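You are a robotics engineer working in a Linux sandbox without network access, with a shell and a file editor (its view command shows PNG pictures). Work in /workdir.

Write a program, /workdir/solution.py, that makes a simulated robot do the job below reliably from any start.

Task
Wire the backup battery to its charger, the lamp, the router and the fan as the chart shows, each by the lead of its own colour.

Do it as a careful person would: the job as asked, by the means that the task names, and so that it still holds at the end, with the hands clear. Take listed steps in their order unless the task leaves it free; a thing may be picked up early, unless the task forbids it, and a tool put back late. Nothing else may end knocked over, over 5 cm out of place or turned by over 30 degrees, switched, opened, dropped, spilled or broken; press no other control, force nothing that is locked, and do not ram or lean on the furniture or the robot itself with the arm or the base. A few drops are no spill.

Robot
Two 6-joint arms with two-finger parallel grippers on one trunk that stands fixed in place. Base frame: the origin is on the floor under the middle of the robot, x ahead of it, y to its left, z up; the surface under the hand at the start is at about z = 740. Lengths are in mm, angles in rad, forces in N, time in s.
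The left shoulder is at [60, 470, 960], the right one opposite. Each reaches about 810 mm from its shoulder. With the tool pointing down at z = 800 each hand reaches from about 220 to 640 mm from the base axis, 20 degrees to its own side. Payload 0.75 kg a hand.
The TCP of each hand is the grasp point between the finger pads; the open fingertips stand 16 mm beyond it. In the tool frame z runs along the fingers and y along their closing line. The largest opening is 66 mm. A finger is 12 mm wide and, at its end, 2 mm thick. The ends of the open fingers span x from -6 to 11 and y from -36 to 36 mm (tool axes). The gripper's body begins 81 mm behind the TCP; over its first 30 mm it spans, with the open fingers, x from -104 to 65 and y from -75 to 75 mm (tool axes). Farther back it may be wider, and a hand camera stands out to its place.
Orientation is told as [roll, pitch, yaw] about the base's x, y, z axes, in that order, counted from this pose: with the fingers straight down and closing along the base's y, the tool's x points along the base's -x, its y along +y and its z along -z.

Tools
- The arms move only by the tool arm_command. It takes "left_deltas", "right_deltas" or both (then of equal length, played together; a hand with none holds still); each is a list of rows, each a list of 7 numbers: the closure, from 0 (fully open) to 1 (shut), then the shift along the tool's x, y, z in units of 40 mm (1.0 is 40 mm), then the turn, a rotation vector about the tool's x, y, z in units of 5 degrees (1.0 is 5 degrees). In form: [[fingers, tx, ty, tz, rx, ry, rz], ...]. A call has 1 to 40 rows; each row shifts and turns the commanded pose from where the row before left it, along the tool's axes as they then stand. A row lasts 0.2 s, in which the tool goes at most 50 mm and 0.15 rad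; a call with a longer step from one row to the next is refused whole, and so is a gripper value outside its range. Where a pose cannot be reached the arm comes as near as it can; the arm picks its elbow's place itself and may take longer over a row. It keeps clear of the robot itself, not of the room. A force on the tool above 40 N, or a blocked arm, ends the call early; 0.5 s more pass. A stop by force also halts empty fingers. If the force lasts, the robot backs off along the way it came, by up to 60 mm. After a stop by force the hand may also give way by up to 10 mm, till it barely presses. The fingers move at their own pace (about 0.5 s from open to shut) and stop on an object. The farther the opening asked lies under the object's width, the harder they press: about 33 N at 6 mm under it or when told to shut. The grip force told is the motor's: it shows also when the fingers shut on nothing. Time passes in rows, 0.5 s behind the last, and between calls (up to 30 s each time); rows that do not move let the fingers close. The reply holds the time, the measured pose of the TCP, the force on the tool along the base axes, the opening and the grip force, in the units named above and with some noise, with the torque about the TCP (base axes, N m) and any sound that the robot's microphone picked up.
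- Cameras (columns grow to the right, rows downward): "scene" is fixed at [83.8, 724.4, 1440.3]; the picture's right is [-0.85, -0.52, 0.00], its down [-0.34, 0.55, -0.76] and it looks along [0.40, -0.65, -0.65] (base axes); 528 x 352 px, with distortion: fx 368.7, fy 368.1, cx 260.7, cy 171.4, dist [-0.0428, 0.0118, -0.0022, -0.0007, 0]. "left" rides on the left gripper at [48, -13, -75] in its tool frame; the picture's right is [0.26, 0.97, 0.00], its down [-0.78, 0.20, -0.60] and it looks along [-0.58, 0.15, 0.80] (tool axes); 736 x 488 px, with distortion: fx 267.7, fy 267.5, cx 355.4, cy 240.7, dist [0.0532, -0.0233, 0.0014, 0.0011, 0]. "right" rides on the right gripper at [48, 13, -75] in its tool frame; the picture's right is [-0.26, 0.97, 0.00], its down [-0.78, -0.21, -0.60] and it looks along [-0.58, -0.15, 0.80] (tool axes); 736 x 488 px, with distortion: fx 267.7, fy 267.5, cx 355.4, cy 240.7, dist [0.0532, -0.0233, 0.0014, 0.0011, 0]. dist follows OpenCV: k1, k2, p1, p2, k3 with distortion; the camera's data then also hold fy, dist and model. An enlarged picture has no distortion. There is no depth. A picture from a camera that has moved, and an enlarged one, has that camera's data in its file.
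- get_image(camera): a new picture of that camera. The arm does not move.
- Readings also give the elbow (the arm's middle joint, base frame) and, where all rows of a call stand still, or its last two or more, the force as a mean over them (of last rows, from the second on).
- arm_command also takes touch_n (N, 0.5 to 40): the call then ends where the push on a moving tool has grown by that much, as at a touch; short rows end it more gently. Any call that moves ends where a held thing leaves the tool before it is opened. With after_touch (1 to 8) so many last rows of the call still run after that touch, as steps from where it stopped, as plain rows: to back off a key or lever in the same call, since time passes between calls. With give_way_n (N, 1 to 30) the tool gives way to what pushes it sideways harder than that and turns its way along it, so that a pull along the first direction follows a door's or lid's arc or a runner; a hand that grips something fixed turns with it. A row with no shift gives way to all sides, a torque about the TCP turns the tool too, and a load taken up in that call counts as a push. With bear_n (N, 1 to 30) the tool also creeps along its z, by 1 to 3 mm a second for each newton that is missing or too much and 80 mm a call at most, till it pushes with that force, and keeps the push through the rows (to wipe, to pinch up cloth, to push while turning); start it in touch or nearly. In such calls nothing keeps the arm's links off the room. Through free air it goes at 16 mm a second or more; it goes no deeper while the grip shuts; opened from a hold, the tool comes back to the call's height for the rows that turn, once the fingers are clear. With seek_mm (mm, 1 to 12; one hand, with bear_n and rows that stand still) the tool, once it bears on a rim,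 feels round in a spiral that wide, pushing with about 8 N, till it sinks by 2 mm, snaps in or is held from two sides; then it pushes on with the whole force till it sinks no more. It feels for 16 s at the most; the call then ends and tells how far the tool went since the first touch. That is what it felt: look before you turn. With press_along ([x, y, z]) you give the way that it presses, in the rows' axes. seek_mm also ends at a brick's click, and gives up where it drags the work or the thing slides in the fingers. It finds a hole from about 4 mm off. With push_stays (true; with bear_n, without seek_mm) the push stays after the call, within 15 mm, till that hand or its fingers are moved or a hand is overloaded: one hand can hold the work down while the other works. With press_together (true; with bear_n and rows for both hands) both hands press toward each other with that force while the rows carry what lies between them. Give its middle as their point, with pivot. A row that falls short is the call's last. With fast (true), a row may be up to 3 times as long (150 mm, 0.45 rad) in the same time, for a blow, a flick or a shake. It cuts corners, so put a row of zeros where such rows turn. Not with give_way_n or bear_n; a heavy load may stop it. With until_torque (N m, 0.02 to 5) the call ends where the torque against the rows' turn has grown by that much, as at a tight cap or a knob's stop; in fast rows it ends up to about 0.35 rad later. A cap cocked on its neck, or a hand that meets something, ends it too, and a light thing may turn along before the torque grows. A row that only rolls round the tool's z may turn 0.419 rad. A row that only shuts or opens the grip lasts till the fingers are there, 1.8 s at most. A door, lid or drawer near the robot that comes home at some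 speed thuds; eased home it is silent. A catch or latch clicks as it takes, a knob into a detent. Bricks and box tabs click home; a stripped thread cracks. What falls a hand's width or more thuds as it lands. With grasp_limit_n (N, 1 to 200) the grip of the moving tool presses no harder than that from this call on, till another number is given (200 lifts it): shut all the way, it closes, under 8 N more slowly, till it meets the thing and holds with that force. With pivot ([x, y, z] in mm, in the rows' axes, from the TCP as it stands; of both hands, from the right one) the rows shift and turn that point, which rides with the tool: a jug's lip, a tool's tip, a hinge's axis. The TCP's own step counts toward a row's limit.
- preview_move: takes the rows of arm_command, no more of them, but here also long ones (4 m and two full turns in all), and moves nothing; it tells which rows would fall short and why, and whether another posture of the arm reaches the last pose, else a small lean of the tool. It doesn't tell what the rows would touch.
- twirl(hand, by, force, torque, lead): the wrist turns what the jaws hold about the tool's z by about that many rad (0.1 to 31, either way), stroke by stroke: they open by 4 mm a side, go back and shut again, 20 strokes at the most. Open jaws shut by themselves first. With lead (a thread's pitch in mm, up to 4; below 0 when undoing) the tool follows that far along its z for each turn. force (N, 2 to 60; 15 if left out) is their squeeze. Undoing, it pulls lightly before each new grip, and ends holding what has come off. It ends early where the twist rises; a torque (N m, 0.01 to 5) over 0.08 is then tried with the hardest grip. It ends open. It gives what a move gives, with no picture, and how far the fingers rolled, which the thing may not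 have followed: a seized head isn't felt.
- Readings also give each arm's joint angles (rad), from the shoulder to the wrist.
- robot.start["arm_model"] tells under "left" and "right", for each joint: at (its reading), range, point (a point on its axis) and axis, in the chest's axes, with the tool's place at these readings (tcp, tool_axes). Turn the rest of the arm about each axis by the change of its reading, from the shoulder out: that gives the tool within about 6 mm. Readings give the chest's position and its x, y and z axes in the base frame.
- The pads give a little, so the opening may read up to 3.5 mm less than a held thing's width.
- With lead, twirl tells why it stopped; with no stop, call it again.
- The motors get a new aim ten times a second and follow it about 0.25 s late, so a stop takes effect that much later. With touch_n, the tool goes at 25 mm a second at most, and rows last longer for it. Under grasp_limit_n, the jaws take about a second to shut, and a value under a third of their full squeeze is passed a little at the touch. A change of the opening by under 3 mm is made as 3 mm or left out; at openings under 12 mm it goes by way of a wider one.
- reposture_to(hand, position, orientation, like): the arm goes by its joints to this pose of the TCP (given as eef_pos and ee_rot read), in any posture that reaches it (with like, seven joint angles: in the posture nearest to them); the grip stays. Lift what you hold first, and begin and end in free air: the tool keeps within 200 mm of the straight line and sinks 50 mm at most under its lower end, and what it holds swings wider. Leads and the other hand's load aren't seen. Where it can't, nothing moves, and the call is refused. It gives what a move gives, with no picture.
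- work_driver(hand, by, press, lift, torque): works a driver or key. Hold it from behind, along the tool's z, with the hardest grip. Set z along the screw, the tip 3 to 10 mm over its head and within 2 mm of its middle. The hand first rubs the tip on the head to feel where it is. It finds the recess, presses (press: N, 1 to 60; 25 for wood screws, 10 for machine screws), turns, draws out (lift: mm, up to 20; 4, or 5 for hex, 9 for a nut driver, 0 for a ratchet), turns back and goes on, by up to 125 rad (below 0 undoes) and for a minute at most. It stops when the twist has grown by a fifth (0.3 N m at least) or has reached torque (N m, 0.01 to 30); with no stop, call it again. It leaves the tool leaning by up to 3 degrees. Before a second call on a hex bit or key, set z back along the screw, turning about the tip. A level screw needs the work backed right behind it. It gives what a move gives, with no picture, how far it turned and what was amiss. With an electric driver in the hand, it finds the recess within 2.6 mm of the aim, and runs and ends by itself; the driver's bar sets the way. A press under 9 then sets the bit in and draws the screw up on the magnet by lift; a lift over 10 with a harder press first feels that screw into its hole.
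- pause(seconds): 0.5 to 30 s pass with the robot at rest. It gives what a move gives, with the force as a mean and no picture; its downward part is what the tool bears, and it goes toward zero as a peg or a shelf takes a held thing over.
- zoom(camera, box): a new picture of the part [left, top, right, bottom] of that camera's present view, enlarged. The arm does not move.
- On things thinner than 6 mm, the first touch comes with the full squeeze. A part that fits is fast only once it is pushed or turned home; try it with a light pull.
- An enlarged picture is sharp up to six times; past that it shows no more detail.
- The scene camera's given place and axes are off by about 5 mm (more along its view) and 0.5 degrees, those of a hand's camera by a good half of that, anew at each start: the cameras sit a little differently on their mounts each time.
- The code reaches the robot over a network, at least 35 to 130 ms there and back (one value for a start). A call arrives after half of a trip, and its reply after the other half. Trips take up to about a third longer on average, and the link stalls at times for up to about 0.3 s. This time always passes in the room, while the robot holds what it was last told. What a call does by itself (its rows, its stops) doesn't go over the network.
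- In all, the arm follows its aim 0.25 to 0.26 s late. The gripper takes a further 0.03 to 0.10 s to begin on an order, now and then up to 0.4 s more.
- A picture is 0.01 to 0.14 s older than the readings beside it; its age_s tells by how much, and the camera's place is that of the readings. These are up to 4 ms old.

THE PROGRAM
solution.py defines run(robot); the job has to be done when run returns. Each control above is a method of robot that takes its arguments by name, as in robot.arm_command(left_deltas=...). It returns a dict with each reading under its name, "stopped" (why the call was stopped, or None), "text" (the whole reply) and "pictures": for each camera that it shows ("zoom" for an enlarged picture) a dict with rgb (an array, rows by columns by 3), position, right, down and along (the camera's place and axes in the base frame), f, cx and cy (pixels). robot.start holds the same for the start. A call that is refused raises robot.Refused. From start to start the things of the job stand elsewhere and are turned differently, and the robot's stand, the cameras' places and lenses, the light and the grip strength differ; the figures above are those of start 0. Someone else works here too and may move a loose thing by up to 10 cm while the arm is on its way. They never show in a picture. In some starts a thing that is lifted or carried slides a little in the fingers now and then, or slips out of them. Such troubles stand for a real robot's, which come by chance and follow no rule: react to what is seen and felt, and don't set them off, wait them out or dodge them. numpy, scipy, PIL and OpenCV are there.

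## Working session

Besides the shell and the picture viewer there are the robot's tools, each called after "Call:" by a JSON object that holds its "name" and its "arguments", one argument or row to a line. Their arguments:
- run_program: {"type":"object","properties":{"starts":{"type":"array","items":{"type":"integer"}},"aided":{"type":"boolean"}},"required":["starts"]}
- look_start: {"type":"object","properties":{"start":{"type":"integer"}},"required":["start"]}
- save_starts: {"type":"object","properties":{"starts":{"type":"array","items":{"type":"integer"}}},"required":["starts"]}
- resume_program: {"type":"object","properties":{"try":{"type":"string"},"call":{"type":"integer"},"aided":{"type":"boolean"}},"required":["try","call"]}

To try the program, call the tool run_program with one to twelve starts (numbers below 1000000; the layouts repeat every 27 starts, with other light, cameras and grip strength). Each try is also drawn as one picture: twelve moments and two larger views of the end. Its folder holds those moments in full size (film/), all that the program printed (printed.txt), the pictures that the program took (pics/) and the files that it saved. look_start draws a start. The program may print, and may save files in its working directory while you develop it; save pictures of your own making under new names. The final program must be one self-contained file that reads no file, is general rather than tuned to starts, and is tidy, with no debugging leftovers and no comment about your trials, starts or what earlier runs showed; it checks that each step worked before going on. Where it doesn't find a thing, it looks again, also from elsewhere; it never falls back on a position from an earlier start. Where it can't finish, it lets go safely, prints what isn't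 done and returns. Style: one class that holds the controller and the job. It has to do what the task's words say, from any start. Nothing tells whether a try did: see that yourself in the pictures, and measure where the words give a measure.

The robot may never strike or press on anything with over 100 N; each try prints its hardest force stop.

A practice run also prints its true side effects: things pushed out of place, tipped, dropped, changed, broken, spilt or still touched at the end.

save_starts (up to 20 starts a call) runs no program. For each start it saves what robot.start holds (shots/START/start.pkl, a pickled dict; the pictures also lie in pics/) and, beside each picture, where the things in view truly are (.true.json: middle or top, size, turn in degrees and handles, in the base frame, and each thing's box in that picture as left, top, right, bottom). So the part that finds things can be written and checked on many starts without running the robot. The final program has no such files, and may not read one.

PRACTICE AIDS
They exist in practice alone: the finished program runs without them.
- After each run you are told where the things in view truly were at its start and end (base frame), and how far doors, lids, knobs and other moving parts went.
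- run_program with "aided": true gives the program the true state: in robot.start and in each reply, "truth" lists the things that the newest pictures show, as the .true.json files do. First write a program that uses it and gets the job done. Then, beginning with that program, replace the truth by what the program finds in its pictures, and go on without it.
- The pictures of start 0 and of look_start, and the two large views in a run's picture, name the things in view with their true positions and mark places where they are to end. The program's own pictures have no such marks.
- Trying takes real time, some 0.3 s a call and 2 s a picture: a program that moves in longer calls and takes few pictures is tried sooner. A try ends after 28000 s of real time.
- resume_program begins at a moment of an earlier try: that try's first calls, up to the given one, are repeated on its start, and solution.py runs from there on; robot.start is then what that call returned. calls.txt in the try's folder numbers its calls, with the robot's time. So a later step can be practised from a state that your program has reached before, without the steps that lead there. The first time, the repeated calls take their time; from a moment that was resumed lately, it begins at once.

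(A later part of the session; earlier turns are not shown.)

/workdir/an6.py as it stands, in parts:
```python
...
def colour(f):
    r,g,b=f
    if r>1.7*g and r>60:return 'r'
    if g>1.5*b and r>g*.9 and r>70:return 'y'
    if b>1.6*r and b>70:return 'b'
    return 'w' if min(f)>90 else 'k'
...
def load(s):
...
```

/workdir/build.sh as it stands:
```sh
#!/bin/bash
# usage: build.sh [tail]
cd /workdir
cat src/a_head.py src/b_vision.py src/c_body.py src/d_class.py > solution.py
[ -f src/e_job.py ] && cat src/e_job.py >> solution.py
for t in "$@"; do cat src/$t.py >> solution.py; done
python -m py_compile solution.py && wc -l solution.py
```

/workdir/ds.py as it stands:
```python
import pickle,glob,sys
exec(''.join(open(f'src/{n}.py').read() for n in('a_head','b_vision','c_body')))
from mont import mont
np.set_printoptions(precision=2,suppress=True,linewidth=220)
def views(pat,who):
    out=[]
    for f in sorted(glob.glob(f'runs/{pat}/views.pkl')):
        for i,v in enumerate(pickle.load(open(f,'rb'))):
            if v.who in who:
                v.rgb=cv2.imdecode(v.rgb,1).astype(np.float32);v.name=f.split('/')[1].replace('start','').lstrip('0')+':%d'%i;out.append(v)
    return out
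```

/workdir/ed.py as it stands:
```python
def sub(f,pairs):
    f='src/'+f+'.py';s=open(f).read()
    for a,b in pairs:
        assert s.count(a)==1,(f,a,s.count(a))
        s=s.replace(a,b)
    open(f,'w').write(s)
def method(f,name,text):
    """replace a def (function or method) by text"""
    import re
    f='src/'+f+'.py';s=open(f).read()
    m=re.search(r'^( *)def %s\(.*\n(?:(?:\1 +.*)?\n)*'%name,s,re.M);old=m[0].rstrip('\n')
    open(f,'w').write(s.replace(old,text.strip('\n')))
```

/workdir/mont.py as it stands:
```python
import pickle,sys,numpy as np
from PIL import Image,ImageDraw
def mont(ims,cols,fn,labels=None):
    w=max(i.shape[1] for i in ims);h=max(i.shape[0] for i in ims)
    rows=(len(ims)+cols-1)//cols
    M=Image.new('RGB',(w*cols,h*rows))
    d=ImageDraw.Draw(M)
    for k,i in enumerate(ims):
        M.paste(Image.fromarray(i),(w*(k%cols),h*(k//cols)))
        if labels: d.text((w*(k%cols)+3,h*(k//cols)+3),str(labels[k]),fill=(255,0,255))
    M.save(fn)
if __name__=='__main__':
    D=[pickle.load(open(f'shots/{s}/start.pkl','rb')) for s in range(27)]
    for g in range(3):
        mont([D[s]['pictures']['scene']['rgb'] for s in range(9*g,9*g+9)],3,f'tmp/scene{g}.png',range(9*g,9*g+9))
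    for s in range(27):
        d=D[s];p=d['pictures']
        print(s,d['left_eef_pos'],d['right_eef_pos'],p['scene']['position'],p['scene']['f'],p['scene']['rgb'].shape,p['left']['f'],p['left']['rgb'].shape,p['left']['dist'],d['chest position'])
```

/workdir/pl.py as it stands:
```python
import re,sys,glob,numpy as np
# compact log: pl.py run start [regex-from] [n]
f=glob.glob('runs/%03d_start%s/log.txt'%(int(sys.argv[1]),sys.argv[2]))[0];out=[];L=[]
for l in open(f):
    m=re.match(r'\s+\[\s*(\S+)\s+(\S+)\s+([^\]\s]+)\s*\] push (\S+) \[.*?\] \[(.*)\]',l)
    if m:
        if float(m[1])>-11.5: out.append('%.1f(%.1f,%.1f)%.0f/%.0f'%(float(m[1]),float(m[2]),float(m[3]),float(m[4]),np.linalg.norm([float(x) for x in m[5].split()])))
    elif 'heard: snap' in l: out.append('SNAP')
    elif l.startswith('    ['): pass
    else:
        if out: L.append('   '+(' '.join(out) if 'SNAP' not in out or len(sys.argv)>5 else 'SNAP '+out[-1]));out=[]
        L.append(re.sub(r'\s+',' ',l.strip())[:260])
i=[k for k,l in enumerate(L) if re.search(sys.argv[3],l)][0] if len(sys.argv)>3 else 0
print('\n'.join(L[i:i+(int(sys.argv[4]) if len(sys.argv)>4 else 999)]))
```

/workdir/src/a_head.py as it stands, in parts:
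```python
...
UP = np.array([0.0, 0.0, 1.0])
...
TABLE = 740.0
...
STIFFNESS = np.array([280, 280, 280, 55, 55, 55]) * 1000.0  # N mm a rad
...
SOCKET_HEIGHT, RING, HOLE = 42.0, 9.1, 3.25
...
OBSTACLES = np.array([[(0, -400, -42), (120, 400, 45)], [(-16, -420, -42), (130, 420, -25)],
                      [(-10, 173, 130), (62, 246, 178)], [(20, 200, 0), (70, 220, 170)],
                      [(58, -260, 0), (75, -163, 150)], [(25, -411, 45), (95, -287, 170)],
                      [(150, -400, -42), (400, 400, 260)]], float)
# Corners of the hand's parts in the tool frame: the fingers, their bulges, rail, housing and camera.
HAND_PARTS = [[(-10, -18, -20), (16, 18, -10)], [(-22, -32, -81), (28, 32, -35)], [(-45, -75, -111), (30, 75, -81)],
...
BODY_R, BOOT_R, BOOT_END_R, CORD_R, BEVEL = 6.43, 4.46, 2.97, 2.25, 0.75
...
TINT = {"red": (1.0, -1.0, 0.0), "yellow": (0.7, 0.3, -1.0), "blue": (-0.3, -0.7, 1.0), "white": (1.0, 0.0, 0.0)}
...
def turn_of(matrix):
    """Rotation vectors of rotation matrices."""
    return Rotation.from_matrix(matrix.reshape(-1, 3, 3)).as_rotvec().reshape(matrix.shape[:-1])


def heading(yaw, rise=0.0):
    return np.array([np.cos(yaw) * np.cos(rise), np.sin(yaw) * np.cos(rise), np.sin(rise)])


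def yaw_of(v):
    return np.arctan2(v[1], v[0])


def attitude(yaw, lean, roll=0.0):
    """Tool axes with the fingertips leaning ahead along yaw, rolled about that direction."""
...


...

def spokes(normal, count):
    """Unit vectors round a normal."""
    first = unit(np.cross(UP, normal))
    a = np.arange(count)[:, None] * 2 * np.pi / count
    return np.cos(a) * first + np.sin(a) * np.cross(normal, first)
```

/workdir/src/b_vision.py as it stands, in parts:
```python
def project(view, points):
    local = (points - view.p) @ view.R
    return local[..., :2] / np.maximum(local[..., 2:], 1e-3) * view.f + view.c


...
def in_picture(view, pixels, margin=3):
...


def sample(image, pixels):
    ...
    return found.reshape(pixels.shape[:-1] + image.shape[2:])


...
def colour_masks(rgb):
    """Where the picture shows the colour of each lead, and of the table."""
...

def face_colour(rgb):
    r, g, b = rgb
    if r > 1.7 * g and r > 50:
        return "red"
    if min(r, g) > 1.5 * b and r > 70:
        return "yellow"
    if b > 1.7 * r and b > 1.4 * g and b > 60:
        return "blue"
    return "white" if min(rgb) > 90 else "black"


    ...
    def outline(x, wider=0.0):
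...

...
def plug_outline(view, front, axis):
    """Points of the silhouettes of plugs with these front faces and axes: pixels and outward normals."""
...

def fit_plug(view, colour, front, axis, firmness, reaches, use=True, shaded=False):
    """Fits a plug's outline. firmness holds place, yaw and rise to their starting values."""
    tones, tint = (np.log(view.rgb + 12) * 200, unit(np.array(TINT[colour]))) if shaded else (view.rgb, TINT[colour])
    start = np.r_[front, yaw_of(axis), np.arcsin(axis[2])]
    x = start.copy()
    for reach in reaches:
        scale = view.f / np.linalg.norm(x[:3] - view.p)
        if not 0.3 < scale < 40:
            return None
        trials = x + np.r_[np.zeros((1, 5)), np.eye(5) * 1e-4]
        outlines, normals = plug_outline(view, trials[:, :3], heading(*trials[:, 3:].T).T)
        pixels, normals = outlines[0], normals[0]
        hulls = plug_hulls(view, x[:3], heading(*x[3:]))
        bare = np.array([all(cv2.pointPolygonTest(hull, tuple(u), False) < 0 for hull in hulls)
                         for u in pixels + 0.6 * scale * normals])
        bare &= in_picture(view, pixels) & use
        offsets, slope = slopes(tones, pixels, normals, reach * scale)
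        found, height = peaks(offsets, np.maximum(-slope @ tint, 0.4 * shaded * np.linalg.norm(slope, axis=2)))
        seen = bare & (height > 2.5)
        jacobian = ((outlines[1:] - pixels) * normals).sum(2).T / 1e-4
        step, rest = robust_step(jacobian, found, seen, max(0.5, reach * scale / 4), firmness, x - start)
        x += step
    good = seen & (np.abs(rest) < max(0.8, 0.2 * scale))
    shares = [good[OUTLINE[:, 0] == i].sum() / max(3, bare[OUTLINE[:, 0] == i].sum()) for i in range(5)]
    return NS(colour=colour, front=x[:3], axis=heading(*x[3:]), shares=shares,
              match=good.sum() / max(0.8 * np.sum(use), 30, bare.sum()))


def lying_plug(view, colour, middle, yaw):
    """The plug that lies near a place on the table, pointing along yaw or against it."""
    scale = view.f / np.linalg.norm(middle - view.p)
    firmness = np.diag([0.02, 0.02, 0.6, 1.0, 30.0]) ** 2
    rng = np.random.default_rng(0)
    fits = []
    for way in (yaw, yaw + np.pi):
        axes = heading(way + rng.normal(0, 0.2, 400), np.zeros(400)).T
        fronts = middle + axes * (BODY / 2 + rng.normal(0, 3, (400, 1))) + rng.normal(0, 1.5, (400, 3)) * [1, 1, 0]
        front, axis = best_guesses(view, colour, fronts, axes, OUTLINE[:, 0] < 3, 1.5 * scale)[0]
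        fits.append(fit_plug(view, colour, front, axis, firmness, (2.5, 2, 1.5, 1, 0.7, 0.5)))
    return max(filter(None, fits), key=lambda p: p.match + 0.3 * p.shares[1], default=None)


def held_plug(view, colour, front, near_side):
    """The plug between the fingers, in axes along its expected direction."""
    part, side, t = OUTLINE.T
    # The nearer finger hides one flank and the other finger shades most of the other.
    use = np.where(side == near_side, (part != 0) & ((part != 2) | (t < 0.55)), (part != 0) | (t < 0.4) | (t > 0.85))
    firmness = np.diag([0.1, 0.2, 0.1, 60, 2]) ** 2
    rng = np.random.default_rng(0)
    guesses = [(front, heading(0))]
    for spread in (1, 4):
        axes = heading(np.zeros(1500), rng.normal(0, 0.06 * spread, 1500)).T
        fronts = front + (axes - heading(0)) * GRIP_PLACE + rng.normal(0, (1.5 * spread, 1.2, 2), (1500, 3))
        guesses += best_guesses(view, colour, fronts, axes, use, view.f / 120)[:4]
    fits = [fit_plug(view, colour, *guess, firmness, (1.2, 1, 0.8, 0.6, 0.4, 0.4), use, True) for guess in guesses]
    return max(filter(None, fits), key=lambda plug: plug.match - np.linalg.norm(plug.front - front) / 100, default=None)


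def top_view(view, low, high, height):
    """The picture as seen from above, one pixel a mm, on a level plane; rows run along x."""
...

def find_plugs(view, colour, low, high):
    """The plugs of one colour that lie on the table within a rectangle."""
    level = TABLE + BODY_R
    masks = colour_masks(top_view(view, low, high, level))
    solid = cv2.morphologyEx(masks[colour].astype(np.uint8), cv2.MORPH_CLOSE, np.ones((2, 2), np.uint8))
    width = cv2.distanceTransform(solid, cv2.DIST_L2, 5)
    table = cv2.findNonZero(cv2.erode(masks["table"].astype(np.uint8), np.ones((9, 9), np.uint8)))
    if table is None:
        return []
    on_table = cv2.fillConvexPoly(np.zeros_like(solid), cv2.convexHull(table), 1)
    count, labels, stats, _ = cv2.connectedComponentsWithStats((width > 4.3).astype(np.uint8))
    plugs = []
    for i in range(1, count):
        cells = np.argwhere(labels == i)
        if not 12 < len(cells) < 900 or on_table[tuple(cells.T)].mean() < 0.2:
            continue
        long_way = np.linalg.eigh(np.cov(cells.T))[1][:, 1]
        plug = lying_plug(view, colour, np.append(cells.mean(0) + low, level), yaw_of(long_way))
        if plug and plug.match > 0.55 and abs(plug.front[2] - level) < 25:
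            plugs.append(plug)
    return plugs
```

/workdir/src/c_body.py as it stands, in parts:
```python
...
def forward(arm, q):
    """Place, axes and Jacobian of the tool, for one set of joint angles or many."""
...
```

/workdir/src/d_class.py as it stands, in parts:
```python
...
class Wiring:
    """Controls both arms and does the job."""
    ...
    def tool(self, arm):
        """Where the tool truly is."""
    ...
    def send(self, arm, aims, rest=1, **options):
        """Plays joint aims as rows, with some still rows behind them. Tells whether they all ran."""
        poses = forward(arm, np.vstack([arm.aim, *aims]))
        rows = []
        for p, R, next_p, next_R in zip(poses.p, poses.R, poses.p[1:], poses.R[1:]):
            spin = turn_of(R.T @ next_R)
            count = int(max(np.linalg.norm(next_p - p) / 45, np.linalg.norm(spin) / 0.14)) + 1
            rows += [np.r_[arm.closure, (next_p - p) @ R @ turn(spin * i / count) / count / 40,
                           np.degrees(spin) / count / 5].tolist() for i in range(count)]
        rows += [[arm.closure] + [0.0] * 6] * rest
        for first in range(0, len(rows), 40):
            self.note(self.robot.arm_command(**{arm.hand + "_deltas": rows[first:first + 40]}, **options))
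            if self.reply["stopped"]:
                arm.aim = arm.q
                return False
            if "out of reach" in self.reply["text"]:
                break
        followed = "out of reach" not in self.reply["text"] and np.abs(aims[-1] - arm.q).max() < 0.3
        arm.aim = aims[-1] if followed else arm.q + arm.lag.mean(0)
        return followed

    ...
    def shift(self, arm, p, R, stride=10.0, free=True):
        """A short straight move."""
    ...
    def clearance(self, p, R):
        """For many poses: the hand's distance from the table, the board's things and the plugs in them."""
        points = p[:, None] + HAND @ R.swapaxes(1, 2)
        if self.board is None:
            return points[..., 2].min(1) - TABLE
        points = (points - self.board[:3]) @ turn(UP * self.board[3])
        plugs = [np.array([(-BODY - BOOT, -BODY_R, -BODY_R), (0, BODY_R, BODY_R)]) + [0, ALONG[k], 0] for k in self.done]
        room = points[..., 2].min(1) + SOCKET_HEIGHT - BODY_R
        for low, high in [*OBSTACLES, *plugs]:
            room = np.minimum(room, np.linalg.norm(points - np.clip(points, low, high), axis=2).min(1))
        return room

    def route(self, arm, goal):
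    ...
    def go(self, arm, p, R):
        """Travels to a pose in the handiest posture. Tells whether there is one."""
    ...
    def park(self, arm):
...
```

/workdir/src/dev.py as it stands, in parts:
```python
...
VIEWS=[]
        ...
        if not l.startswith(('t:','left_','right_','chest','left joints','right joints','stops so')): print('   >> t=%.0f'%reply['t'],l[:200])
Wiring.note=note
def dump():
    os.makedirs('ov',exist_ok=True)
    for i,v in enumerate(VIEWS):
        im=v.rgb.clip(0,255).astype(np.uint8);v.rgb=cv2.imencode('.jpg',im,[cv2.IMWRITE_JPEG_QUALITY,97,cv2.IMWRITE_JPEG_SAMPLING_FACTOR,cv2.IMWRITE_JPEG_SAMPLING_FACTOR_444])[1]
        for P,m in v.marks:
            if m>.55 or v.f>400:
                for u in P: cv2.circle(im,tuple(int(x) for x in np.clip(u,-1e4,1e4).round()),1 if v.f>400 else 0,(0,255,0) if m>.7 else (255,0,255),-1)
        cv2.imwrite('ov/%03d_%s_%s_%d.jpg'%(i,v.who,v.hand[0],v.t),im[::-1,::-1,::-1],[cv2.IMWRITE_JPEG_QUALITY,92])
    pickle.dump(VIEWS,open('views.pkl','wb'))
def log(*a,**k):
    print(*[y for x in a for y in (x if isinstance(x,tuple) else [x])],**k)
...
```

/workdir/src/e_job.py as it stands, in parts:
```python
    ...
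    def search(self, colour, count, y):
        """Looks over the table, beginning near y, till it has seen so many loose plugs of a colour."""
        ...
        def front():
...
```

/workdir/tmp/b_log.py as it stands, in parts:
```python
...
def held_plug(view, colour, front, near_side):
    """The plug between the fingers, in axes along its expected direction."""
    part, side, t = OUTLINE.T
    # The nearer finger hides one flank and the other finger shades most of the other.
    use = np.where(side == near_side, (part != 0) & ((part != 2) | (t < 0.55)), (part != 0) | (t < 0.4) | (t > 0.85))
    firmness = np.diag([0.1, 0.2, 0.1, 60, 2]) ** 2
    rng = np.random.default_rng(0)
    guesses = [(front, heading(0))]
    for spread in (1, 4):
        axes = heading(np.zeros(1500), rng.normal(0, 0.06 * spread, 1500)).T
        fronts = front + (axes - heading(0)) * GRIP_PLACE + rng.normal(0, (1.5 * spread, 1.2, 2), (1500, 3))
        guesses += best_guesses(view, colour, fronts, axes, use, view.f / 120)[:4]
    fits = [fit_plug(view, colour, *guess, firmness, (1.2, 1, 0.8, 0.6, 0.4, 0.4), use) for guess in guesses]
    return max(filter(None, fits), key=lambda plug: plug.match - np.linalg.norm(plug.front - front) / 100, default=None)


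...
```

View /workdir/tmp/a.png

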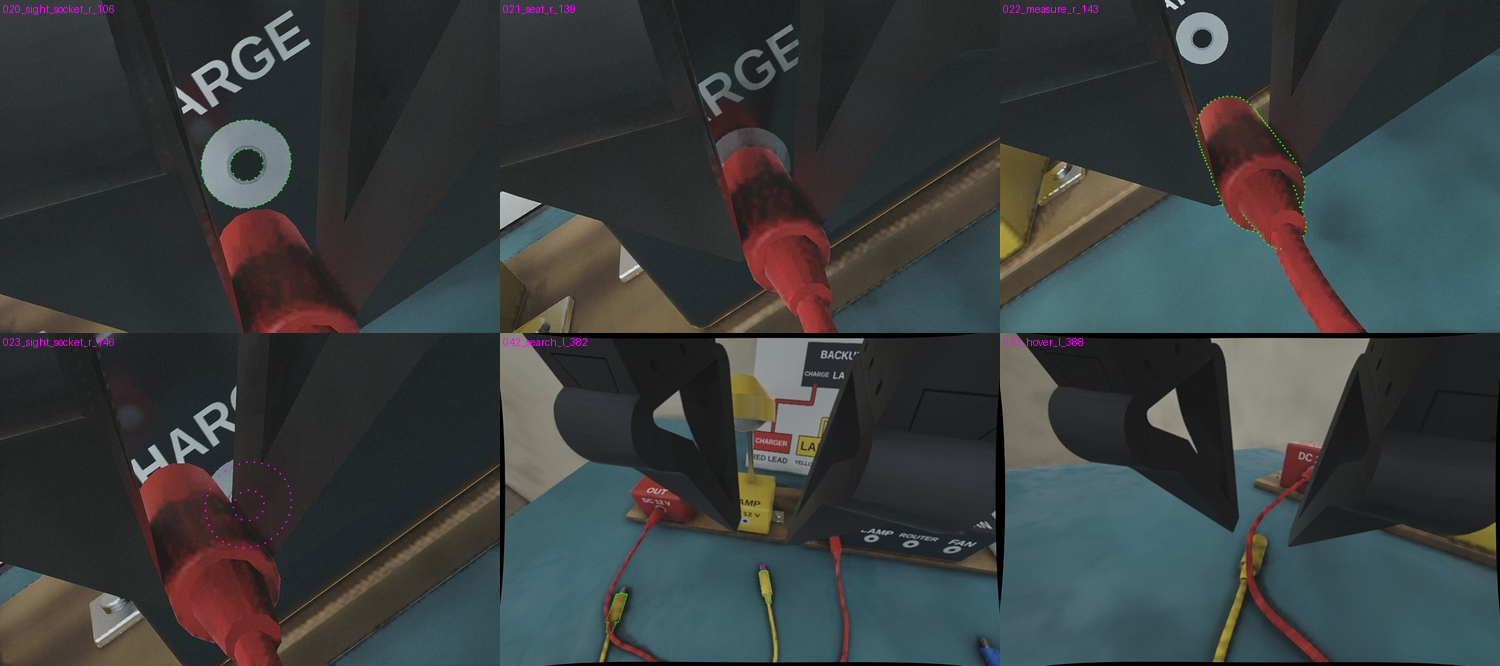

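```bash
cd /workdir && grep -A30 'ring \[0.26 0.5' runs/017_start10/log.txt | sed -n '9,31p' | tr -s ' '; echo; grep -A28 'ring \[ 1.76' runs/017_start1/log.txt | sed -n '9,28p' | tr -s ' '; for s in 0 1 3 6 9 10 12 16; do echo -n "$s: "; python pl.py 17 $s | grep -E '^==|SNAP' | sed -E 's/^== ([0-9]) \w+ (\w).*/\1\2/; s/ +SNAP//' | tr '\n' ' '; echo; done
```

```text
 [-13.33 0.94 0.3 ] push 0.0 [ 0.28 0.79 -0.14] [ -8.8 -12.3 2.9]
 [-12.19 -0.21 0.15] push 0.0 [ 0.05 0.42 -0.26] [-8.1 -8.7 3.4]
 [-11.08 0.13 -0.69] push 0.0 [-0.01 0.5 -0.32] [ -9.1 -12.4 3.4]
 [-11.03 0.24 -0.76] push 1.1 [-0.01 0.45 -0.04] [-10.8 -11.2 2.8]
 [-10.77 0.37 -0.69] push 2.2 [-0.01 0.35 0.26] [-10.4 -12. 3. ]
 [-10.1 0.53 -0.31] push 3.1 [-0.01 0.21 0.54] [-10.8 -11.3 2.5]
 [-9.73 0.74 -0.46] push 4.7 [-0.01 -0.01 0.66] [-14.5 -12.2 3. ]
 [-9.65 0.73 -0.56] push 6.6 [-0.01 -0.3 0.85] [-13.9 -8.5 3.5]
 [-8.93 0.6 -0.18] push 9.0 [-0.01 -0.59 1.07] [-13.6 -7.9 1.9]
 [-8.61 0.34 -0.19] push 10.5 [-0.01 -0.83 1.15] [-16.6 -9.6 2.5]
 [-7.69 0.54 0.22] push 12.5 [-0.01 -0.97 1.22] [-19. -10.7 3.3]
 [-7.66 0.57 0.26] push 13.8 [-0.01 -1.19 1.13] [-17.4 -9. 3.3]
 [-7.6 0.54 0.21] push 16.2 [-0.01 -1.42 1.03] [-21. -10.9 2.3]
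 [-7.41 0.48 0.22] push 18.5 [-0.01 -1.63 0.95] [-17.1 -5.3 0.5]
 [-7.38 0.6 0.21] push 20.7 [-0.01 -1.82 0.86] [-22.3 -8.8 1.6]
 [-6.3 0.94 0.2 ] push 23.0 [-0.01 -2.06 0.78] [-20.6 -2.5 1.3]
 [-6.32 1.02 0.2 ] push 24.1 [-0.01 -2.44 0.7 ] [-19.2 -1.2 1. ]
 [-6.27 1.01 0.09] push 26.6 [-0.01 -2.84 0.62] [-20.5 0.2 -0.4]
 [-6.1 1.08 0.22] push 28.9 [-0.01 -3.25 0.58] [-20.2 1.1 0.1]
 [-6.01 1.11 0.29] push 31.1 [-0.01 -3.68 0.49] [-23.7 -3.3 -0.4]
>> miss 4
entry 0.6 0.3 [ 1.05 0.76 1.48 -0.87 0.56 1.91]
held [-11.96 1.72 23.86] change [ 0.74 0.13 -4.3 ] [ 0.99 0.01 -0.17] 0.78

 [-14.58 -0.27 0.11] push 0.0 [0.74 0.84 1.9 ] [-10.3 -14.6 3. ]
 [-12.28 -0. -0.11] push 0.0 [0.88 0.95 1.86] [-11.4 -17.8 3.4]
 [-11.39 0.3 -1.14] push 0.0 [0.76 0.95 1.9 ] [-10.5 -13.6 4. ]
 [-10.97 0.7 -1.14] push 1.3 [0.76 0.83 2.35] [-15. -18.4 4.6]
 [-10.83 0.97 -0.94] push 2.0 [0.76 0.55 2.81] [-4.4 -3. 3.6]
 [-10.44 1.01 -0.69] push 4.3 [0.76 0.16 3.19] [-17.9 -21.3 3.9]
 [-9.9 1.66 -0.27] push 6.2 [ 0.76 -0.24 3.46] [-10.2 -6.3 3.8]
 [-9.7 1.7 -0.3] push 7.9 [ 0.76 -0.72 3.57] [-19. -17.8 3. ]
 [-8.17 0.89 -0.26] push 10.1 [ 0.76 -1.2 3.69] [-5.8 5.1 0.8]
 [-7.93 0.96 -0.18] push 10.7 [ 0.76 -1.56 3.79] [-16.4 -11.9 2.3]
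 [-7.88 0.97 -0.31] push 12.8 [ 0.76 -1.94 3.86] [-24.2 -21.6 1.6]
 [-7.76 0.94 -0.31] push 15.1 [ 0.76 -2.33 3.99] [-16.1 -8.6 1.3]
 [-6.93 0.76 -0.11] push 17.4 [ 0.76 -2.71 4.11] [-9.7 2.9 0.4]
 [-6.77 0.64 -0.09] push 18.8 [ 0.76 -3.01 4.15] [-23.2 -15.2 1.9]
 [-6.33 0.8 -0.1 ] push 21.0 [ 0.76 -3.27 4.19] [-25.7 -16.6 2.9]
 [-5.91 0.73 0.05] push 22.9 [ 0.76 -3.59 4.23] [-28.2 -18.4 3.3]
 >> t=137 stopped in row 3 (right hand): the force on the tool passed its limit at 40 N (the readings are from after the stop); the commanded pose is now the measured one
 [-5.78 0.35 0.43] push 24.7 [ 0.76 -3.88 4.21] [-5.7 -9.5 0.7]
>> miss 2
entry 3.0 0.4 [ 1.02 0.86 1.27 -0.56 0.42 1.47]
0: 2l  -1.9(-0.1,0.5)14/29 0l  -1.2(0.2,-0.2)11/23 1l  -1.2(0.2,-0.1)14/35 3l  -1.1(-0.1,0.2)10/31 6r  -0.8(-0.2,-0.1)15/35 4l  -2.0(0.1,0.1)23/34 5l  -1.1(0.2,-1.2)15/31 7r  -0.5(0.1,0.1)11/33 
1: 2r 2r  -2.0(0.1,0.9)22/39 0l  0.6(-0.1,-0.5)12/23 1l 1l 1l 1l 6r  1.1(0.6,-0.0)18/30 4r  -1.6(0.5,0.1)12/29 7r  -0.5(-0.1,-0.5)10/31 5r 5r  -0.5(0.4,0.4)12/32 
3: 0l  -0.2(0.0,-0.2)16/32 2l  -2.2(-0.2,0.8)8/33 3l  -1.8(-0.5,0.3)14/29 1l  0.1(-0.2,-0.3)15/29 6r  -1.2(0.2,-0.1)14/26 4r  -1.7(0.2,0.2)14/17 7r  -0.9(-0.1,1.2)15/27 5r  0.3(0.1,-0.4)17/18 
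6: 0l  -0.2(-0.3,0.4)12/31 2l  -1.8(-0.4,0.2)21/35 1l  -0.6(-0.2,0.1)12/25 3l  -1.2(-0.4,0.4)22/34 4l  -2.3(-0.4,0.8)14/25 6r  -1.3(0.1,0.2)12/30 7r  -0.6(0.4,-0.3)14/30 5r  -1.0(0.3,0.1)18/33 
9: 2r  -2.0(0.2,0.6)11/31 0l  -0.7(-0.3,-0.0)11/38 1l  -1.0(-0.0,0.5)8/19 3r  -1.3(0.3,0.1)21/30 6r  -1.1(0.1,0.3)10/23 4r  -1.1(0.5,0.2)13/33 7r  -0.7(-0.1,-0.1)5/22 5r  -1.6(0.8,0.5)17/37 
10: 0l  -0.0(0.1,0.2)14/23 2l  -0.8(-0.1,0.2)16/36 3l  -1.1(-0.4,0.2)19/39 1l  -0.3(-0.5,0.0)17/37 6r  -1.0(0.9,0.3)25/28 4r 4r  -2.5(0.6,0.9)30/28 7r  -1.3(0.8,0.0)12/22 5r 5r  -0.2(-0.1,-0.7)19/27 
12: 2l  -1.9(-0.5,0.6)9/21 0l  -0.0(0.2,-0.0)16/34 3l 3l 3l 3l 6r  -1.0(0.1,0.5)10/34 4l  -1.8(-0.0,0.9)20/31 7r  -0.8(0.3,-0.3)15/31 5l  -1.4(0.0,0.6)18/36 
16: 0l  -0.9(0.0,0.1)7/20 2l  -2.5(-0.1,0.7)13/30 3l 3l 3l 3l 6r  -0.2(-0.2,0.3)20/37 4r  -0.8(-0.5,0.5)12/35 7r  -1.0(-0.3,1.1)12/27 5r  -0.7(-0.1,0.4)9/27 
```

```bash
cd /workdir && python - <<'E'
from ed import *
sub('dev',[("Wiring.note=note\n","""Wiring.note=note
CALLS=[]
_send=Wiring.send
def send(self,arm,aims,*a,**k):
    q0,a0=arm.q,arm.aim;r=_send(self,arm,aims,*a,**k);f=sys._getframe(1);who=[]
    while f and len(who)<4: who.append(f.f_code.co_name);f=f.f_back
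    h=arm.hand;R=self.reply
    CALLS.append(dict(hand=h,t=R['t'],who=who,q0=q0,a0=a0,q=arm.q,aim=aims[-1],ran=r,F=np.array(R[h+'_wrist_force']),T=np.array(R[h+'_wrist_torque']),J=forward(arm,arm.q).J,p=self.tool(arm).p,lag=arm.lag.copy(),snap='heard: snap' in R['text'],open=R[h+'_opening']))
    return r
Wiring.send=send
"""),("    pickle.dump(VIEWS,open('views.pkl','wb'))\n","    pickle.dump(VIEWS,open('views.pkl','wb'));pickle.dump(CALLS,open('calls.pkl','wb'))\n")])
E
cat > src/t4.py <<'E'


def run(robot):
    w=Wiring(robot)
    for a in w.arms: w.park(a)
    a,b=w.arms
    def show(tag): print(tag,((a.aim-a.q)*1000).round(),forward(a,a.q).p.round(1),np.array(w.reply['left_wrist_force']),'|',forward(b,b.q).p.round(1))
    def band(arm):
        out=[]
        for s in (1,-1):
            d=np.array([1,-1,-1,1,1,1])*.08*s
            w.send(arm,[arm.aim+d*k for k in (.2,.4,.6,.8,.9,.96,1)],2);out.append(((arm.aim-arm.q)*1000).round())
        print('band',arm.hand,*out)
    a.closure=1
    for P in ([470,310,755],[470,100,755]):
        P=np.array(P,float);R=attitude(0,.3)
        w.go(a,P+UP*60,R);band(a);band(b)
        w.shift(a,P+UP*15,R,5);J=forward(a,a.q).J
        for i in range(30):
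            if not w.send(a,[a.aim+np.array([0,0,-4.])@J[:3]/STIFFNESS+np.linalg.solve(J,[0,0,-1.,0,0,0])]): break
        show('stop %d'%i)
        for i in range(2): w.send(a,[a.aim],3);show('still')
        w.send(a,[a.aim+np.linalg.solve(J,[0,0,20.*k,0,0,0]) for k in (1,2,3)]);show('up')
        band(a);band(b)
    dump()
E
./build.sh dev t4
```

```text
1082 solution.py
```

Call:
{"name": "run_program", "arguments": {
  "starts": [1]
}}

```text
start 1: the program ran to its end; ended at 87 s after 51 calls; force stops 2, the hardest at 47 N; side effects: none; picture: runs/018_start1/film.png
truly, at the start (base frame, mm): red lead middle [286.0, 64.0, 743.0]; red plug middle [359.0, 244.0, 747.0], turned -75.0 degrees; red plug middle [436.0, -57.0, 746.0], turned -76.0 degrees; yellow lead middle [323.0, 195.0, 743.0]; yellow plug middle [356.0, 316.0, 746.0], turned -65.0 degrees; yellow plug middle [438.0, 145.0, 746.0], turned -64.0 degrees; white lead middle [345.0, -222.0, 743.0]; white plug middle [387.0, -342.0, 746.0], turned -111.0 degrees; white plug middle [456.0, -165.0, 746.0], turned -112.0 degrees; blue lead middle [330.0, -284.0, 742.0]; blue plug middle [468.0, -422.0, 746.0], turned -82.0 degrees; blue plug middle [425.0, -115.0, 746.0], turned -82.0 degrees
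truly, at the end (base frame, mm): red lead middle [286.0, 64.0, 743.0]; red plug middle [359.0, 244.0, 747.0], turned -75.0 degrees; red plug middle [436.0, -57.0, 746.0], turned -76.0 degrees; yellow lead middle [323.0, 195.0, 743.0]; yellow plug middle [356.0, 316.0, 746.0], turned -65.0 degrees; yellow plug middle [438.0, 145.0, 746.0], turned -64.0 degrees; white lead middle [345.0, -222.0, 743.0]; white plug middle [387.0, -342.0, 746.0], turned -111.0 degrees; white plug middle [456.0, -165.0, 746.0], turned -112.0 degrees; blue lead middle [330.0, -284.0, 742.0]; blue plug middle [468.0, -422.0, 746.0], turned -82.0 degrees; blue plug middle [425.0, -115.0, 746.0], turned -82.0 degrees; wiring chart middle [798.0, 57.0, 873.0], turned -86.0 degrees
band left [  1. -25.  -6. -11.   1.  10.] [ -1.  10.  10. -25.  -6.  17.]
band right [  6. -13.  -9.  -4.  -1.   9.] [  8.  14.   6. -10.  -3.   8.]
   >> t=34 stopped in row 2 (left hand): the force on the tool passed its limit at 40 N (the readings are from after the stop); the commanded pose is now the measured one
stop 11 [0. 0. 0. 0. 0. 0.] [460.1 310.2 757.6] [-1.4  0.6  4. ] | [ 349.9 -334.  1016.2]
still [ 1. -0.  0. -3. -1.  4.] [460.2 310.6 757.5] [-2.7  1.3  3.8] | [ 349.9 -334.1 1016.2]
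still [ 1. -0.  0. -3. -1.  4.] [460.2 310.6 757.5] [-2.  1.  3.] | [ 349.9 -334.1 1016.2]
up [ -0. -23.  -2.   1.  -4.   1.] [452.5 311.4 806.1] [-1.5  0.5 -7.6] | [ 349.9 -334.1 1016.2]
band left [  1. -26.  -5.  13.   2.  -8.] [-2. 13.  3.  3. -4. -5.]
band right [10. -4. -5. -1.  2.  8.] [  7.  23.  16. -15.  -9.   3.]
band left [  0. -40.  -0.  16.  -8.  -1.] [ -5.   6.   5.  15.  -4. -14.]
band right [ 9. -1. -6.  0.  3.  4.] [ 5. 17. 13. -9. -3.  3.]
   >> t=73 stopped in row 2 (left hand): the force on the tool passed its limit at 47 N (the readings are from after the stop); the commanded pose is now the measured one
stop 10 [0. 0. 0. 0. 0. 0.] [468.1 107.6 757.2] [ 3.8 -4.8  5.3] | [ 350.9 -332.5 1019.4]
still [0. 0. 0. 0. 0. 0.] [468.1 107.6 757.2] [ 0.5 -2.4  5.2] | [ 350.9 -332.5 1019.4]
still [0. 0. 0. 0. 0. 0.] [468.1 107.6 757.2] [ 0.5 -1.8  4.4] | [ 350.9 -332.5 1019.4]
up [ -0. -25.  -3.  -2.   3.   3.] [462.5 111.  802.5] [ 3.5 -4.  -5.6] | [ 350.9 -332.5 1019.4]
band left [  2. -28.  -3.   5.  -3.   6.] [-4. 10. 13.  3. -8. -9.]
band right [10.  0. -1. -4.  3.  7.] [  4.  25.  19. -17.  -4.  -1.]
```

```bash
cd /workdir && cat > src/t4.py <<'E'


def run(robot):
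    import re
    w=Wiring(robot)
    for a in w.arms: w.park(a)
    a,b=w.arms;OUT=[]
    for y in (-100,25,140,250,350,470):
      for z in (755,800,940):
        for yaw,lean in ((0,0),(0,.25),(0,.55),(-.55,.55),(.55,.55),(0,-.3)):
            R=attitude(yaw,lean);t=forward(a,a.aim)
            rows=[np.r_[0,(np.array([400,y,z])-t.p)@t.R/40,np.degrees(turn_of(t.R.T@R))/5].tolist()]+[np.r_[0,np.array([-10,0,0])@R/40,0,0,0].tolist()]*30
            r=robot.preview_move(left_deltas=rows);OUT.append((y,z,yaw,lean,r['text']))
    pickle.dump(OUT,open('prev.pkl','wb'));print(OUT[20][-1][:600]);print(r.keys())
E
./build.sh dev t4
```

```text
1071 solution.py
```

Call:
{"name": "run_program", "arguments": {
  "starts": [12]
}}

```text
start 12: the program ran to its end; ended at 14 s after 110 calls; force stops 0; side effects: none; picture: runs/019_start12/film.png
truly, at the start (base frame, mm): red lead middle [280.0, 226.0, 743.0]; red plug middle [366.0, 374.0, 746.0], turned -82.0 degrees; red plug middle [411.0, 67.0, 746.0], turned -82.0 degrees; yellow lead middle [240.0, 265.0, 743.0]; yellow plug middle [359.0, 303.0, 746.0], turned -121.0 degrees; yellow plug middle [261.0, 141.0, 747.0], turned -121.0 degrees; white lead middle [345.0, -87.0, 743.0]; white plug middle [390.0, -205.0, 746.0], turned -110.0 degrees; white plug middle [455.0, -26.0, 746.0], turned -110.0 degrees; blue lead middle [318.0, -137.0, 742.0]; blue plug middle [445.0, -282.0, 746.0], turned -85.0 degrees; blue plug middle [421.0, 26.0, 746.0], turned -85.0 degrees
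truly, at the end (base frame, mm): red lead middle [280.0, 226.0, 743.0]; red plug middle [366.0, 374.0, 746.0], turned -82.0 degrees; red plug middle [411.0, 67.0, 746.0], turned -82.0 degrees; yellow lead middle [240.0, 265.0, 743.0]; yellow plug middle [359.0, 303.0, 746.0], turned -121.0 degrees; yellow plug middle [261.0, 141.0, 747.0], turned -121.0 degrees; white lead middle [345.0, -87.0, 743.0]; white plug middle [390.0, -205.0, 746.0], turned -110.0 degrees; white plug middle [455.0, -26.0, 746.0], turned -110.0 degrees; blue lead middle [318.0, -137.0, 742.0]; blue plug middle [445.0, -282.0, 746.0], turned -85.0 degrees; blue plug middle [421.0, 26.0, 746.0], turned -85.0 degrees
left hand would fall short: row 15, 16, 17, 18, 19, 20, 21, 22, 23, 24, 25, 26, 27, 28, 29, 30, 31 (row 15: the arm would meet the robot's body; short by 11.0 mm and 0.0 rad; no clear posture reaches the last pose from here)
dict_keys(['stopped', 'text', 'left hand would fall short', 'pictures'])
```

```bash
cd /workdir && python - <<'E'
import pickle,re
O=pickle.load(open('runs/019_start12/prev.pkl','rb'));R={}
print('        (0,0),(0,.25),(0,.55),(-.55,.55),(.55,.55),(0,-.3)')
for i in range(0,len(O),6):
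    o=[]
    for y,z,yaw,lean,t in O[i:i+6]:
        m=re.search(r'\(row (\d+): (.*?); short by ([\d.]+)',t)
        o.append('%4.0f%s'%(400-10*(int(m[1])-1)+min(10,float(m[3])),R.setdefault(m[2],'abcdefg'[len(R)])) if m else '  -  ')
    print('%4d %d'%(y,z),*o)
print(R)
E
```

```text
        (0,0),(0,.25),(0,.55),(-.55,.55),(.55,.55),(0,-.3)
-100 755  410a  410a  410a  268b  410a  410a
-100 800  410a  410a  410a  245b  410a  410a
-100 940  410c  410c  410c   -    410c  410c
  25 755  230b  258b  270b  267b  267b  187b
  25 800  190b  200b  224b  246b  248b  189b
  25 940   -     -     -     -     -    410c
 140 755  230b  258b  270b  269b  269b  187b
 140 800  190b  200b  258b  248b  248b  189b
 140 940   -     -     -     -     -     -  
 250 755  233b  259b  270b  410d  268b  188b
 250 800  190b  200b  259b  408d  249b  189b
 250 940   -     -     -     -     -     -  
 350 755  233b  259b  270e  410d  270b  188b
 350 800  194b  204b  260b  267e  249b  189b
 350 940   -     -     -    124b   -     -  
 470 755  235b  306d  410d  290e  298e  205b
 470 800  224b  248b  410d  260b  260b  190b
 470 940  130b  135b  176b  190b  197b  135b
{'joint 2 at its end (1 is at the shoulder)': 'a', "the arm would meet the robot's body": 'b', 'the arm is stretched': 'c', "the arm can't take that pose from this posture": 'd', 'joint 6 at its end (1 is at the shoulder)': 'e'}
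```

```bash
cd /workdir && python - <<'E'
from ed import *
sub('a_head',[('''# Corners of the hand's parts''','''STAND = np.array([(-500, -900, 0), (176, 900, 845)], float)  # where the robot keeps its hands out, in the base frame
# Corners of the hand's parts''')])
sub('d_class',[('''        if self.board is None:
            return points[..., 2].min(1) - TABLE
''','''        room = np.minimum(distance_to(STAND, points), points[..., 2].min(1) - TABLE - BODY_R)
        if self.board is None:
            return room
'''),('''        room = points[..., 2].min(1) + SOCKET_HEIGHT - BODY_R
        for low, high in [*OBSTACLES, *plugs]:
            room = np.minimum(room, np.linalg.norm(points - np.clip(points, low, high), axis=2).min(1))
        return room
''','''        return np.min([room] + [distance_to(box, points) for box in [*OBSTACLES, *plugs]], axis=0)
'''),('''the hand's distance from the table, the board's things and the plugs in them''','''the hand's distance from the stand, the table, the board's things and their plugs'''),
('''                arm.aim = arm.q
                return False
''','''                for each in self.arms:
                    each.aim = each.q
                return False
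''')])
sub('a_head',[('''def project(''','''def distance_to(box, points):
    """How near each cloud of points comes to a box."""
    return np.linalg.norm(points - np.clip(points, *box), axis=-1).min(-1)


def project(''')])
sub('b_vision',[('''def face_colour(''','''def other_leads(masks, colour):
    return np.any([masks[other] for other in TINT if other != colour], axis=0).astype(np.uint8)


def face_colour('''),
('reaches, use=True, shaded=False):','reaches, use=True, cover=None):'),
('''    """Fits a plug's outline. firmness holds place, yaw and rise to their starting values."""
''','''    """Fits a plug's outline. firmness holds place, yaw and rise to their starting values.

    A plug in the open comes with cover, a mask of what may lie on it; without, it is in the fingers' shade.
    """
    shaded = cover is None
'''),
('''        bare &= in_picture(view, pixels) & use
''','''        bare &= in_picture(view, pixels) & use & (shaded or sample(cover, pixels) == 0)
'''),('max(0.8 * np.sum(use), 30, bare.sum())','max(0.8 * np.sum(use), 40, bare.sum())'),
('def lying_plug(view, colour, middle, yaw):','def lying_plug(view, colour, middle, yaw, cover):'),
('(2.5, 2, 1.5, 1, 0.7, 0.5)))','(2.5, 2, 1.5, 1, 0.7, 0.5), cover=cover))'),
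('''    width = cv2.distanceTransform''','''    disc = cv2.getStructuringElement(cv2.MORPH_ELLIPSE, (7, 7))
    solid |= cv2.dilate(other_leads(masks, colour), None) & cv2.dilate(solid, disc)
    cover = cv2.dilate(other_leads(colour_masks(view.rgb), colour), None)
    width = cv2.distanceTransform'''),('yaw_of(long_way))','yaw_of(long_way), cover)')])
E
python tv.py | tail -12
cat > v4.py <<'E'
from ds import *
V=views(sys.argv[1],['hover','search']);sel=sys.argv[2].split(',');ims=[];N=[]
for v in V:
    if v.name.split(':')[1] not in sel: continue
    im=v.rgb.astype(np.uint8);o=[]
    for c in TINT:
        for p in find_plugs(v,c,np.array([160,v.p[1]-280]).round(),np.array([660,v.p[1]+280]).round()):
            o.append('%s %s %.2f %.2f'%(c[0],p.front.round(),yaw_of(p.axis),p.match))
            for u in plug_outline(v,p.front,p.axis)[0]: cv2.circle(im,tuple(int(x) for x in u.round()),0,(0,255,0),-1)
    print(v.name,o);ims.append(im[::-1,::-1]);N.append(v.name)
mont(ims,2,'tmp/a.png',N)
E
python v4.py 017_start1 42,43,45,47
```

```text
false 2 left red [565.5 342.  746.8] 0.66
false 3 right blue [ 450.6 -404.   746.7] 0.57
false 7 right blue [ 475.7 -499.8  746.3] 0.57
false 10 left red [556.3 380.  746.4] 0.61
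false 12 left red [498.3 462.8 746.2] 0.61
false 15 right blue [ 555.9 -363.6  746.5] 0.59
false 16 right blue [ 582.7 -401.8  746.3] 0.59
296 match pct [66.4 84.  96.8] 24.83784580230713
17_1:42 ['r [544.  54. 746.] 0.08 0.64', 'y [373. 324. 746.] 0.45 0.70', 'y [455. 153. 746.] 0.45 0.94']
17_1:43 []
17_1:45 []
17_1:47 []Traceback (most recent call last):
  File "<stdin>", line 21, in <module>
  File "/workdir/ed.py", line 4, in sub
    assert s.count(a)==1,(f,a,s.count(a))
           ^^^^^^^^^^^^^
AssertionError: ('src/a_head.py', 'def project(', 0)
```

```bash
cd /workdir && python - <<'E'
from ed import *
sub('a_head',[('''def spokes(''','''def distance_to(box, points):
    """How near each cloud of points comes to a box."""
    return np.linalg.norm(points - np.clip(points, *box), axis=-1).min(-1)


def spokes(''')])
sub('b_vision',[('''def face_colour(''','''def other_leads(masks, colour):
    """Where there is a lead of another colour."""
    return cv2.dilate(np.any([masks[other] for other in TINT if other != colour], axis=0).astype(np.uint8), None)


def face_colour('''),
('reaches, use=True, shaded=False):','reaches, use=True, cover=None):'),
('''    """Fits a plug's outline. firmness holds place, yaw and rise to their starting values."""
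''','''    """Fits a plug's outline. firmness holds place, yaw and rise to their starting values.

    A plug in the open comes with cover, a mask of what may lie on it; without, it is in the fingers' shade.
    """
    shaded = cover is None
'''),
('''        bare &= in_picture(view, pixels) & use
''','''        bare &= in_picture(view, pixels) & use & (shaded or sample(cover, pixels) == 0)
'''),('max(0.8 * np.sum(use), 30, bare.sum())','max(0.8 * np.sum(use), 40, bare.sum())'),
('def lying_plug(view, colour, middle, yaw):','def lying_plug(view, colour, middle, yaw, cover):'),
('(2.5, 2, 1.5, 1, 0.7, 0.5)))','(2.5, 2, 1.5, 1, 0.7, 0.5), cover=cover))'),('use, True) for guess','use) for guess'),
('''    width = cv2.distanceTransform''','''    solid |= other_leads(masks, colour) & cv2.dilate(solid, cv2.getStructuringElement(cv2.MORPH_ELLIPSE, (7, 7)))
    cover = other_leads(colour_masks(view.rgb), colour)
    width = cv2.distanceTransform'''),('yaw_of(long_way))','yaw_of(long_way), cover)')])
E
python tv.py | tail -12;python v4.py 017_start1 42,43
```

```text
false 2 left red [565.5 342.  746.8] 0.66
false 7 right blue [ 474.  -492.5  746.4] 0.56
false 12 left red [498.3 462.8 746.2] 0.61
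false 12 right yellow [271.5 144.6 746.5] 0.75
false 15 right blue [ 555.9 -363.6  746.5] 0.59
false 16 right blue [ 582.7 -401.8  746.3] 0.59
295 match pct [66.3 83.9 96.7] 27.272878408432007
17_1:42 ['r [544.  54. 746.] 0.08 0.64', 'y [373. 325. 746.] 0.45 0.88', 'y [455. 153. 746.] 0.45 0.94']
17_1:43 []
```

```bash
cd /workdir && cat > tmp/d.py <<'E'
from ds import *
v=[v for v in views('017_start1',['hover']) if v.name.endswith(':43')][0]
top=top_view(v,(290,250),(450,390),746.4);m=colour_masks(top)
cover=other_leads(colour_masks(v.rgb),'yellow')
p=lying_plug(v,'yellow',np.array([373,325,746.4])-15*heading(.45),.45,cover);print(p)
im=v.rgb.astype(np.uint8)
for u in plug_outline(v,p.front,p.axis)[0]: cv2.circle(im,tuple(int(x) for x in u.round()),0,(0,255,0),-1)
c=project(v,p.front-15*p.axis).astype(int)
ims=[top.astype(np.uint8),(np.dstack([m['red'],m['yellow'],m['white']])*255).astype(np.uint8),im[c[1]-60:c[1]+60,c[0]-52:c[0]+53]]
mont([cv2.resize(i[::-1,::-1],(420,480),interpolation=cv2.INTER_NEAREST) for i in ims],3,'tmp/a.png',['']*3)
E
PYTHONPATH=. python tmp/d.py
```

```text
Traceback (most recent call last):
  File "/workdir/tmp/d.py", line 1, in <module>
    from ds import *
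  File "/workdir/ds.py", line 2, in <module>
    exec(''.join(open(f'src/{n}.py').read() for n in('a_head','b_vision','c_body')))
    ~~~~^^^^^^^^^^^^^^^^^^^^^^^^^^^^^^^^^^^^^^^^^^^^^^^^^^^^^^^^^^^^^^^^^^^^^^^^^^^^
  File "<string>", line 11, in <module>
ModuleNotFoundError: No module named 'cv2'
```

View /workdir/tmp/a.png

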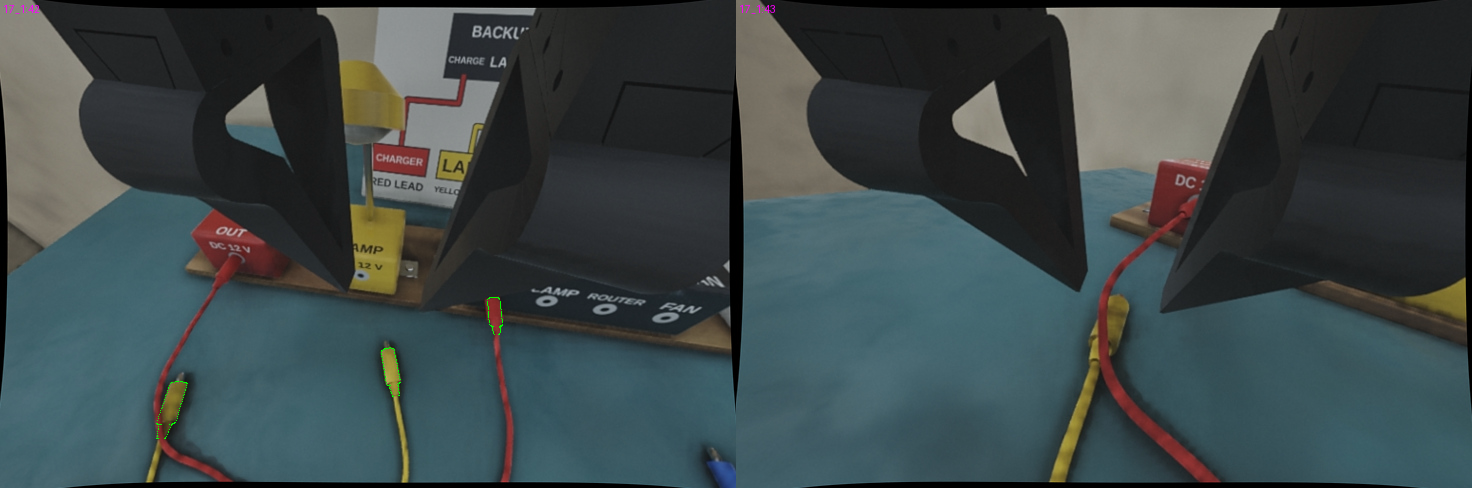

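```bash
cd /workdir && cp tmp/d.py d.py && python d.py
```

```text
namespace(colour='yellow', front=array([373.27, 324.66, 746.4 ]), axis=array([ 0.9 ,  0.43, -0.01]), shares=[np.float64(1.0), np.float64(1.0), np.float64(0.8823529411764706), np.float64(0.9166666666666666), np.float64(1.0)], match=np.float64(0.9545454545454546))
```

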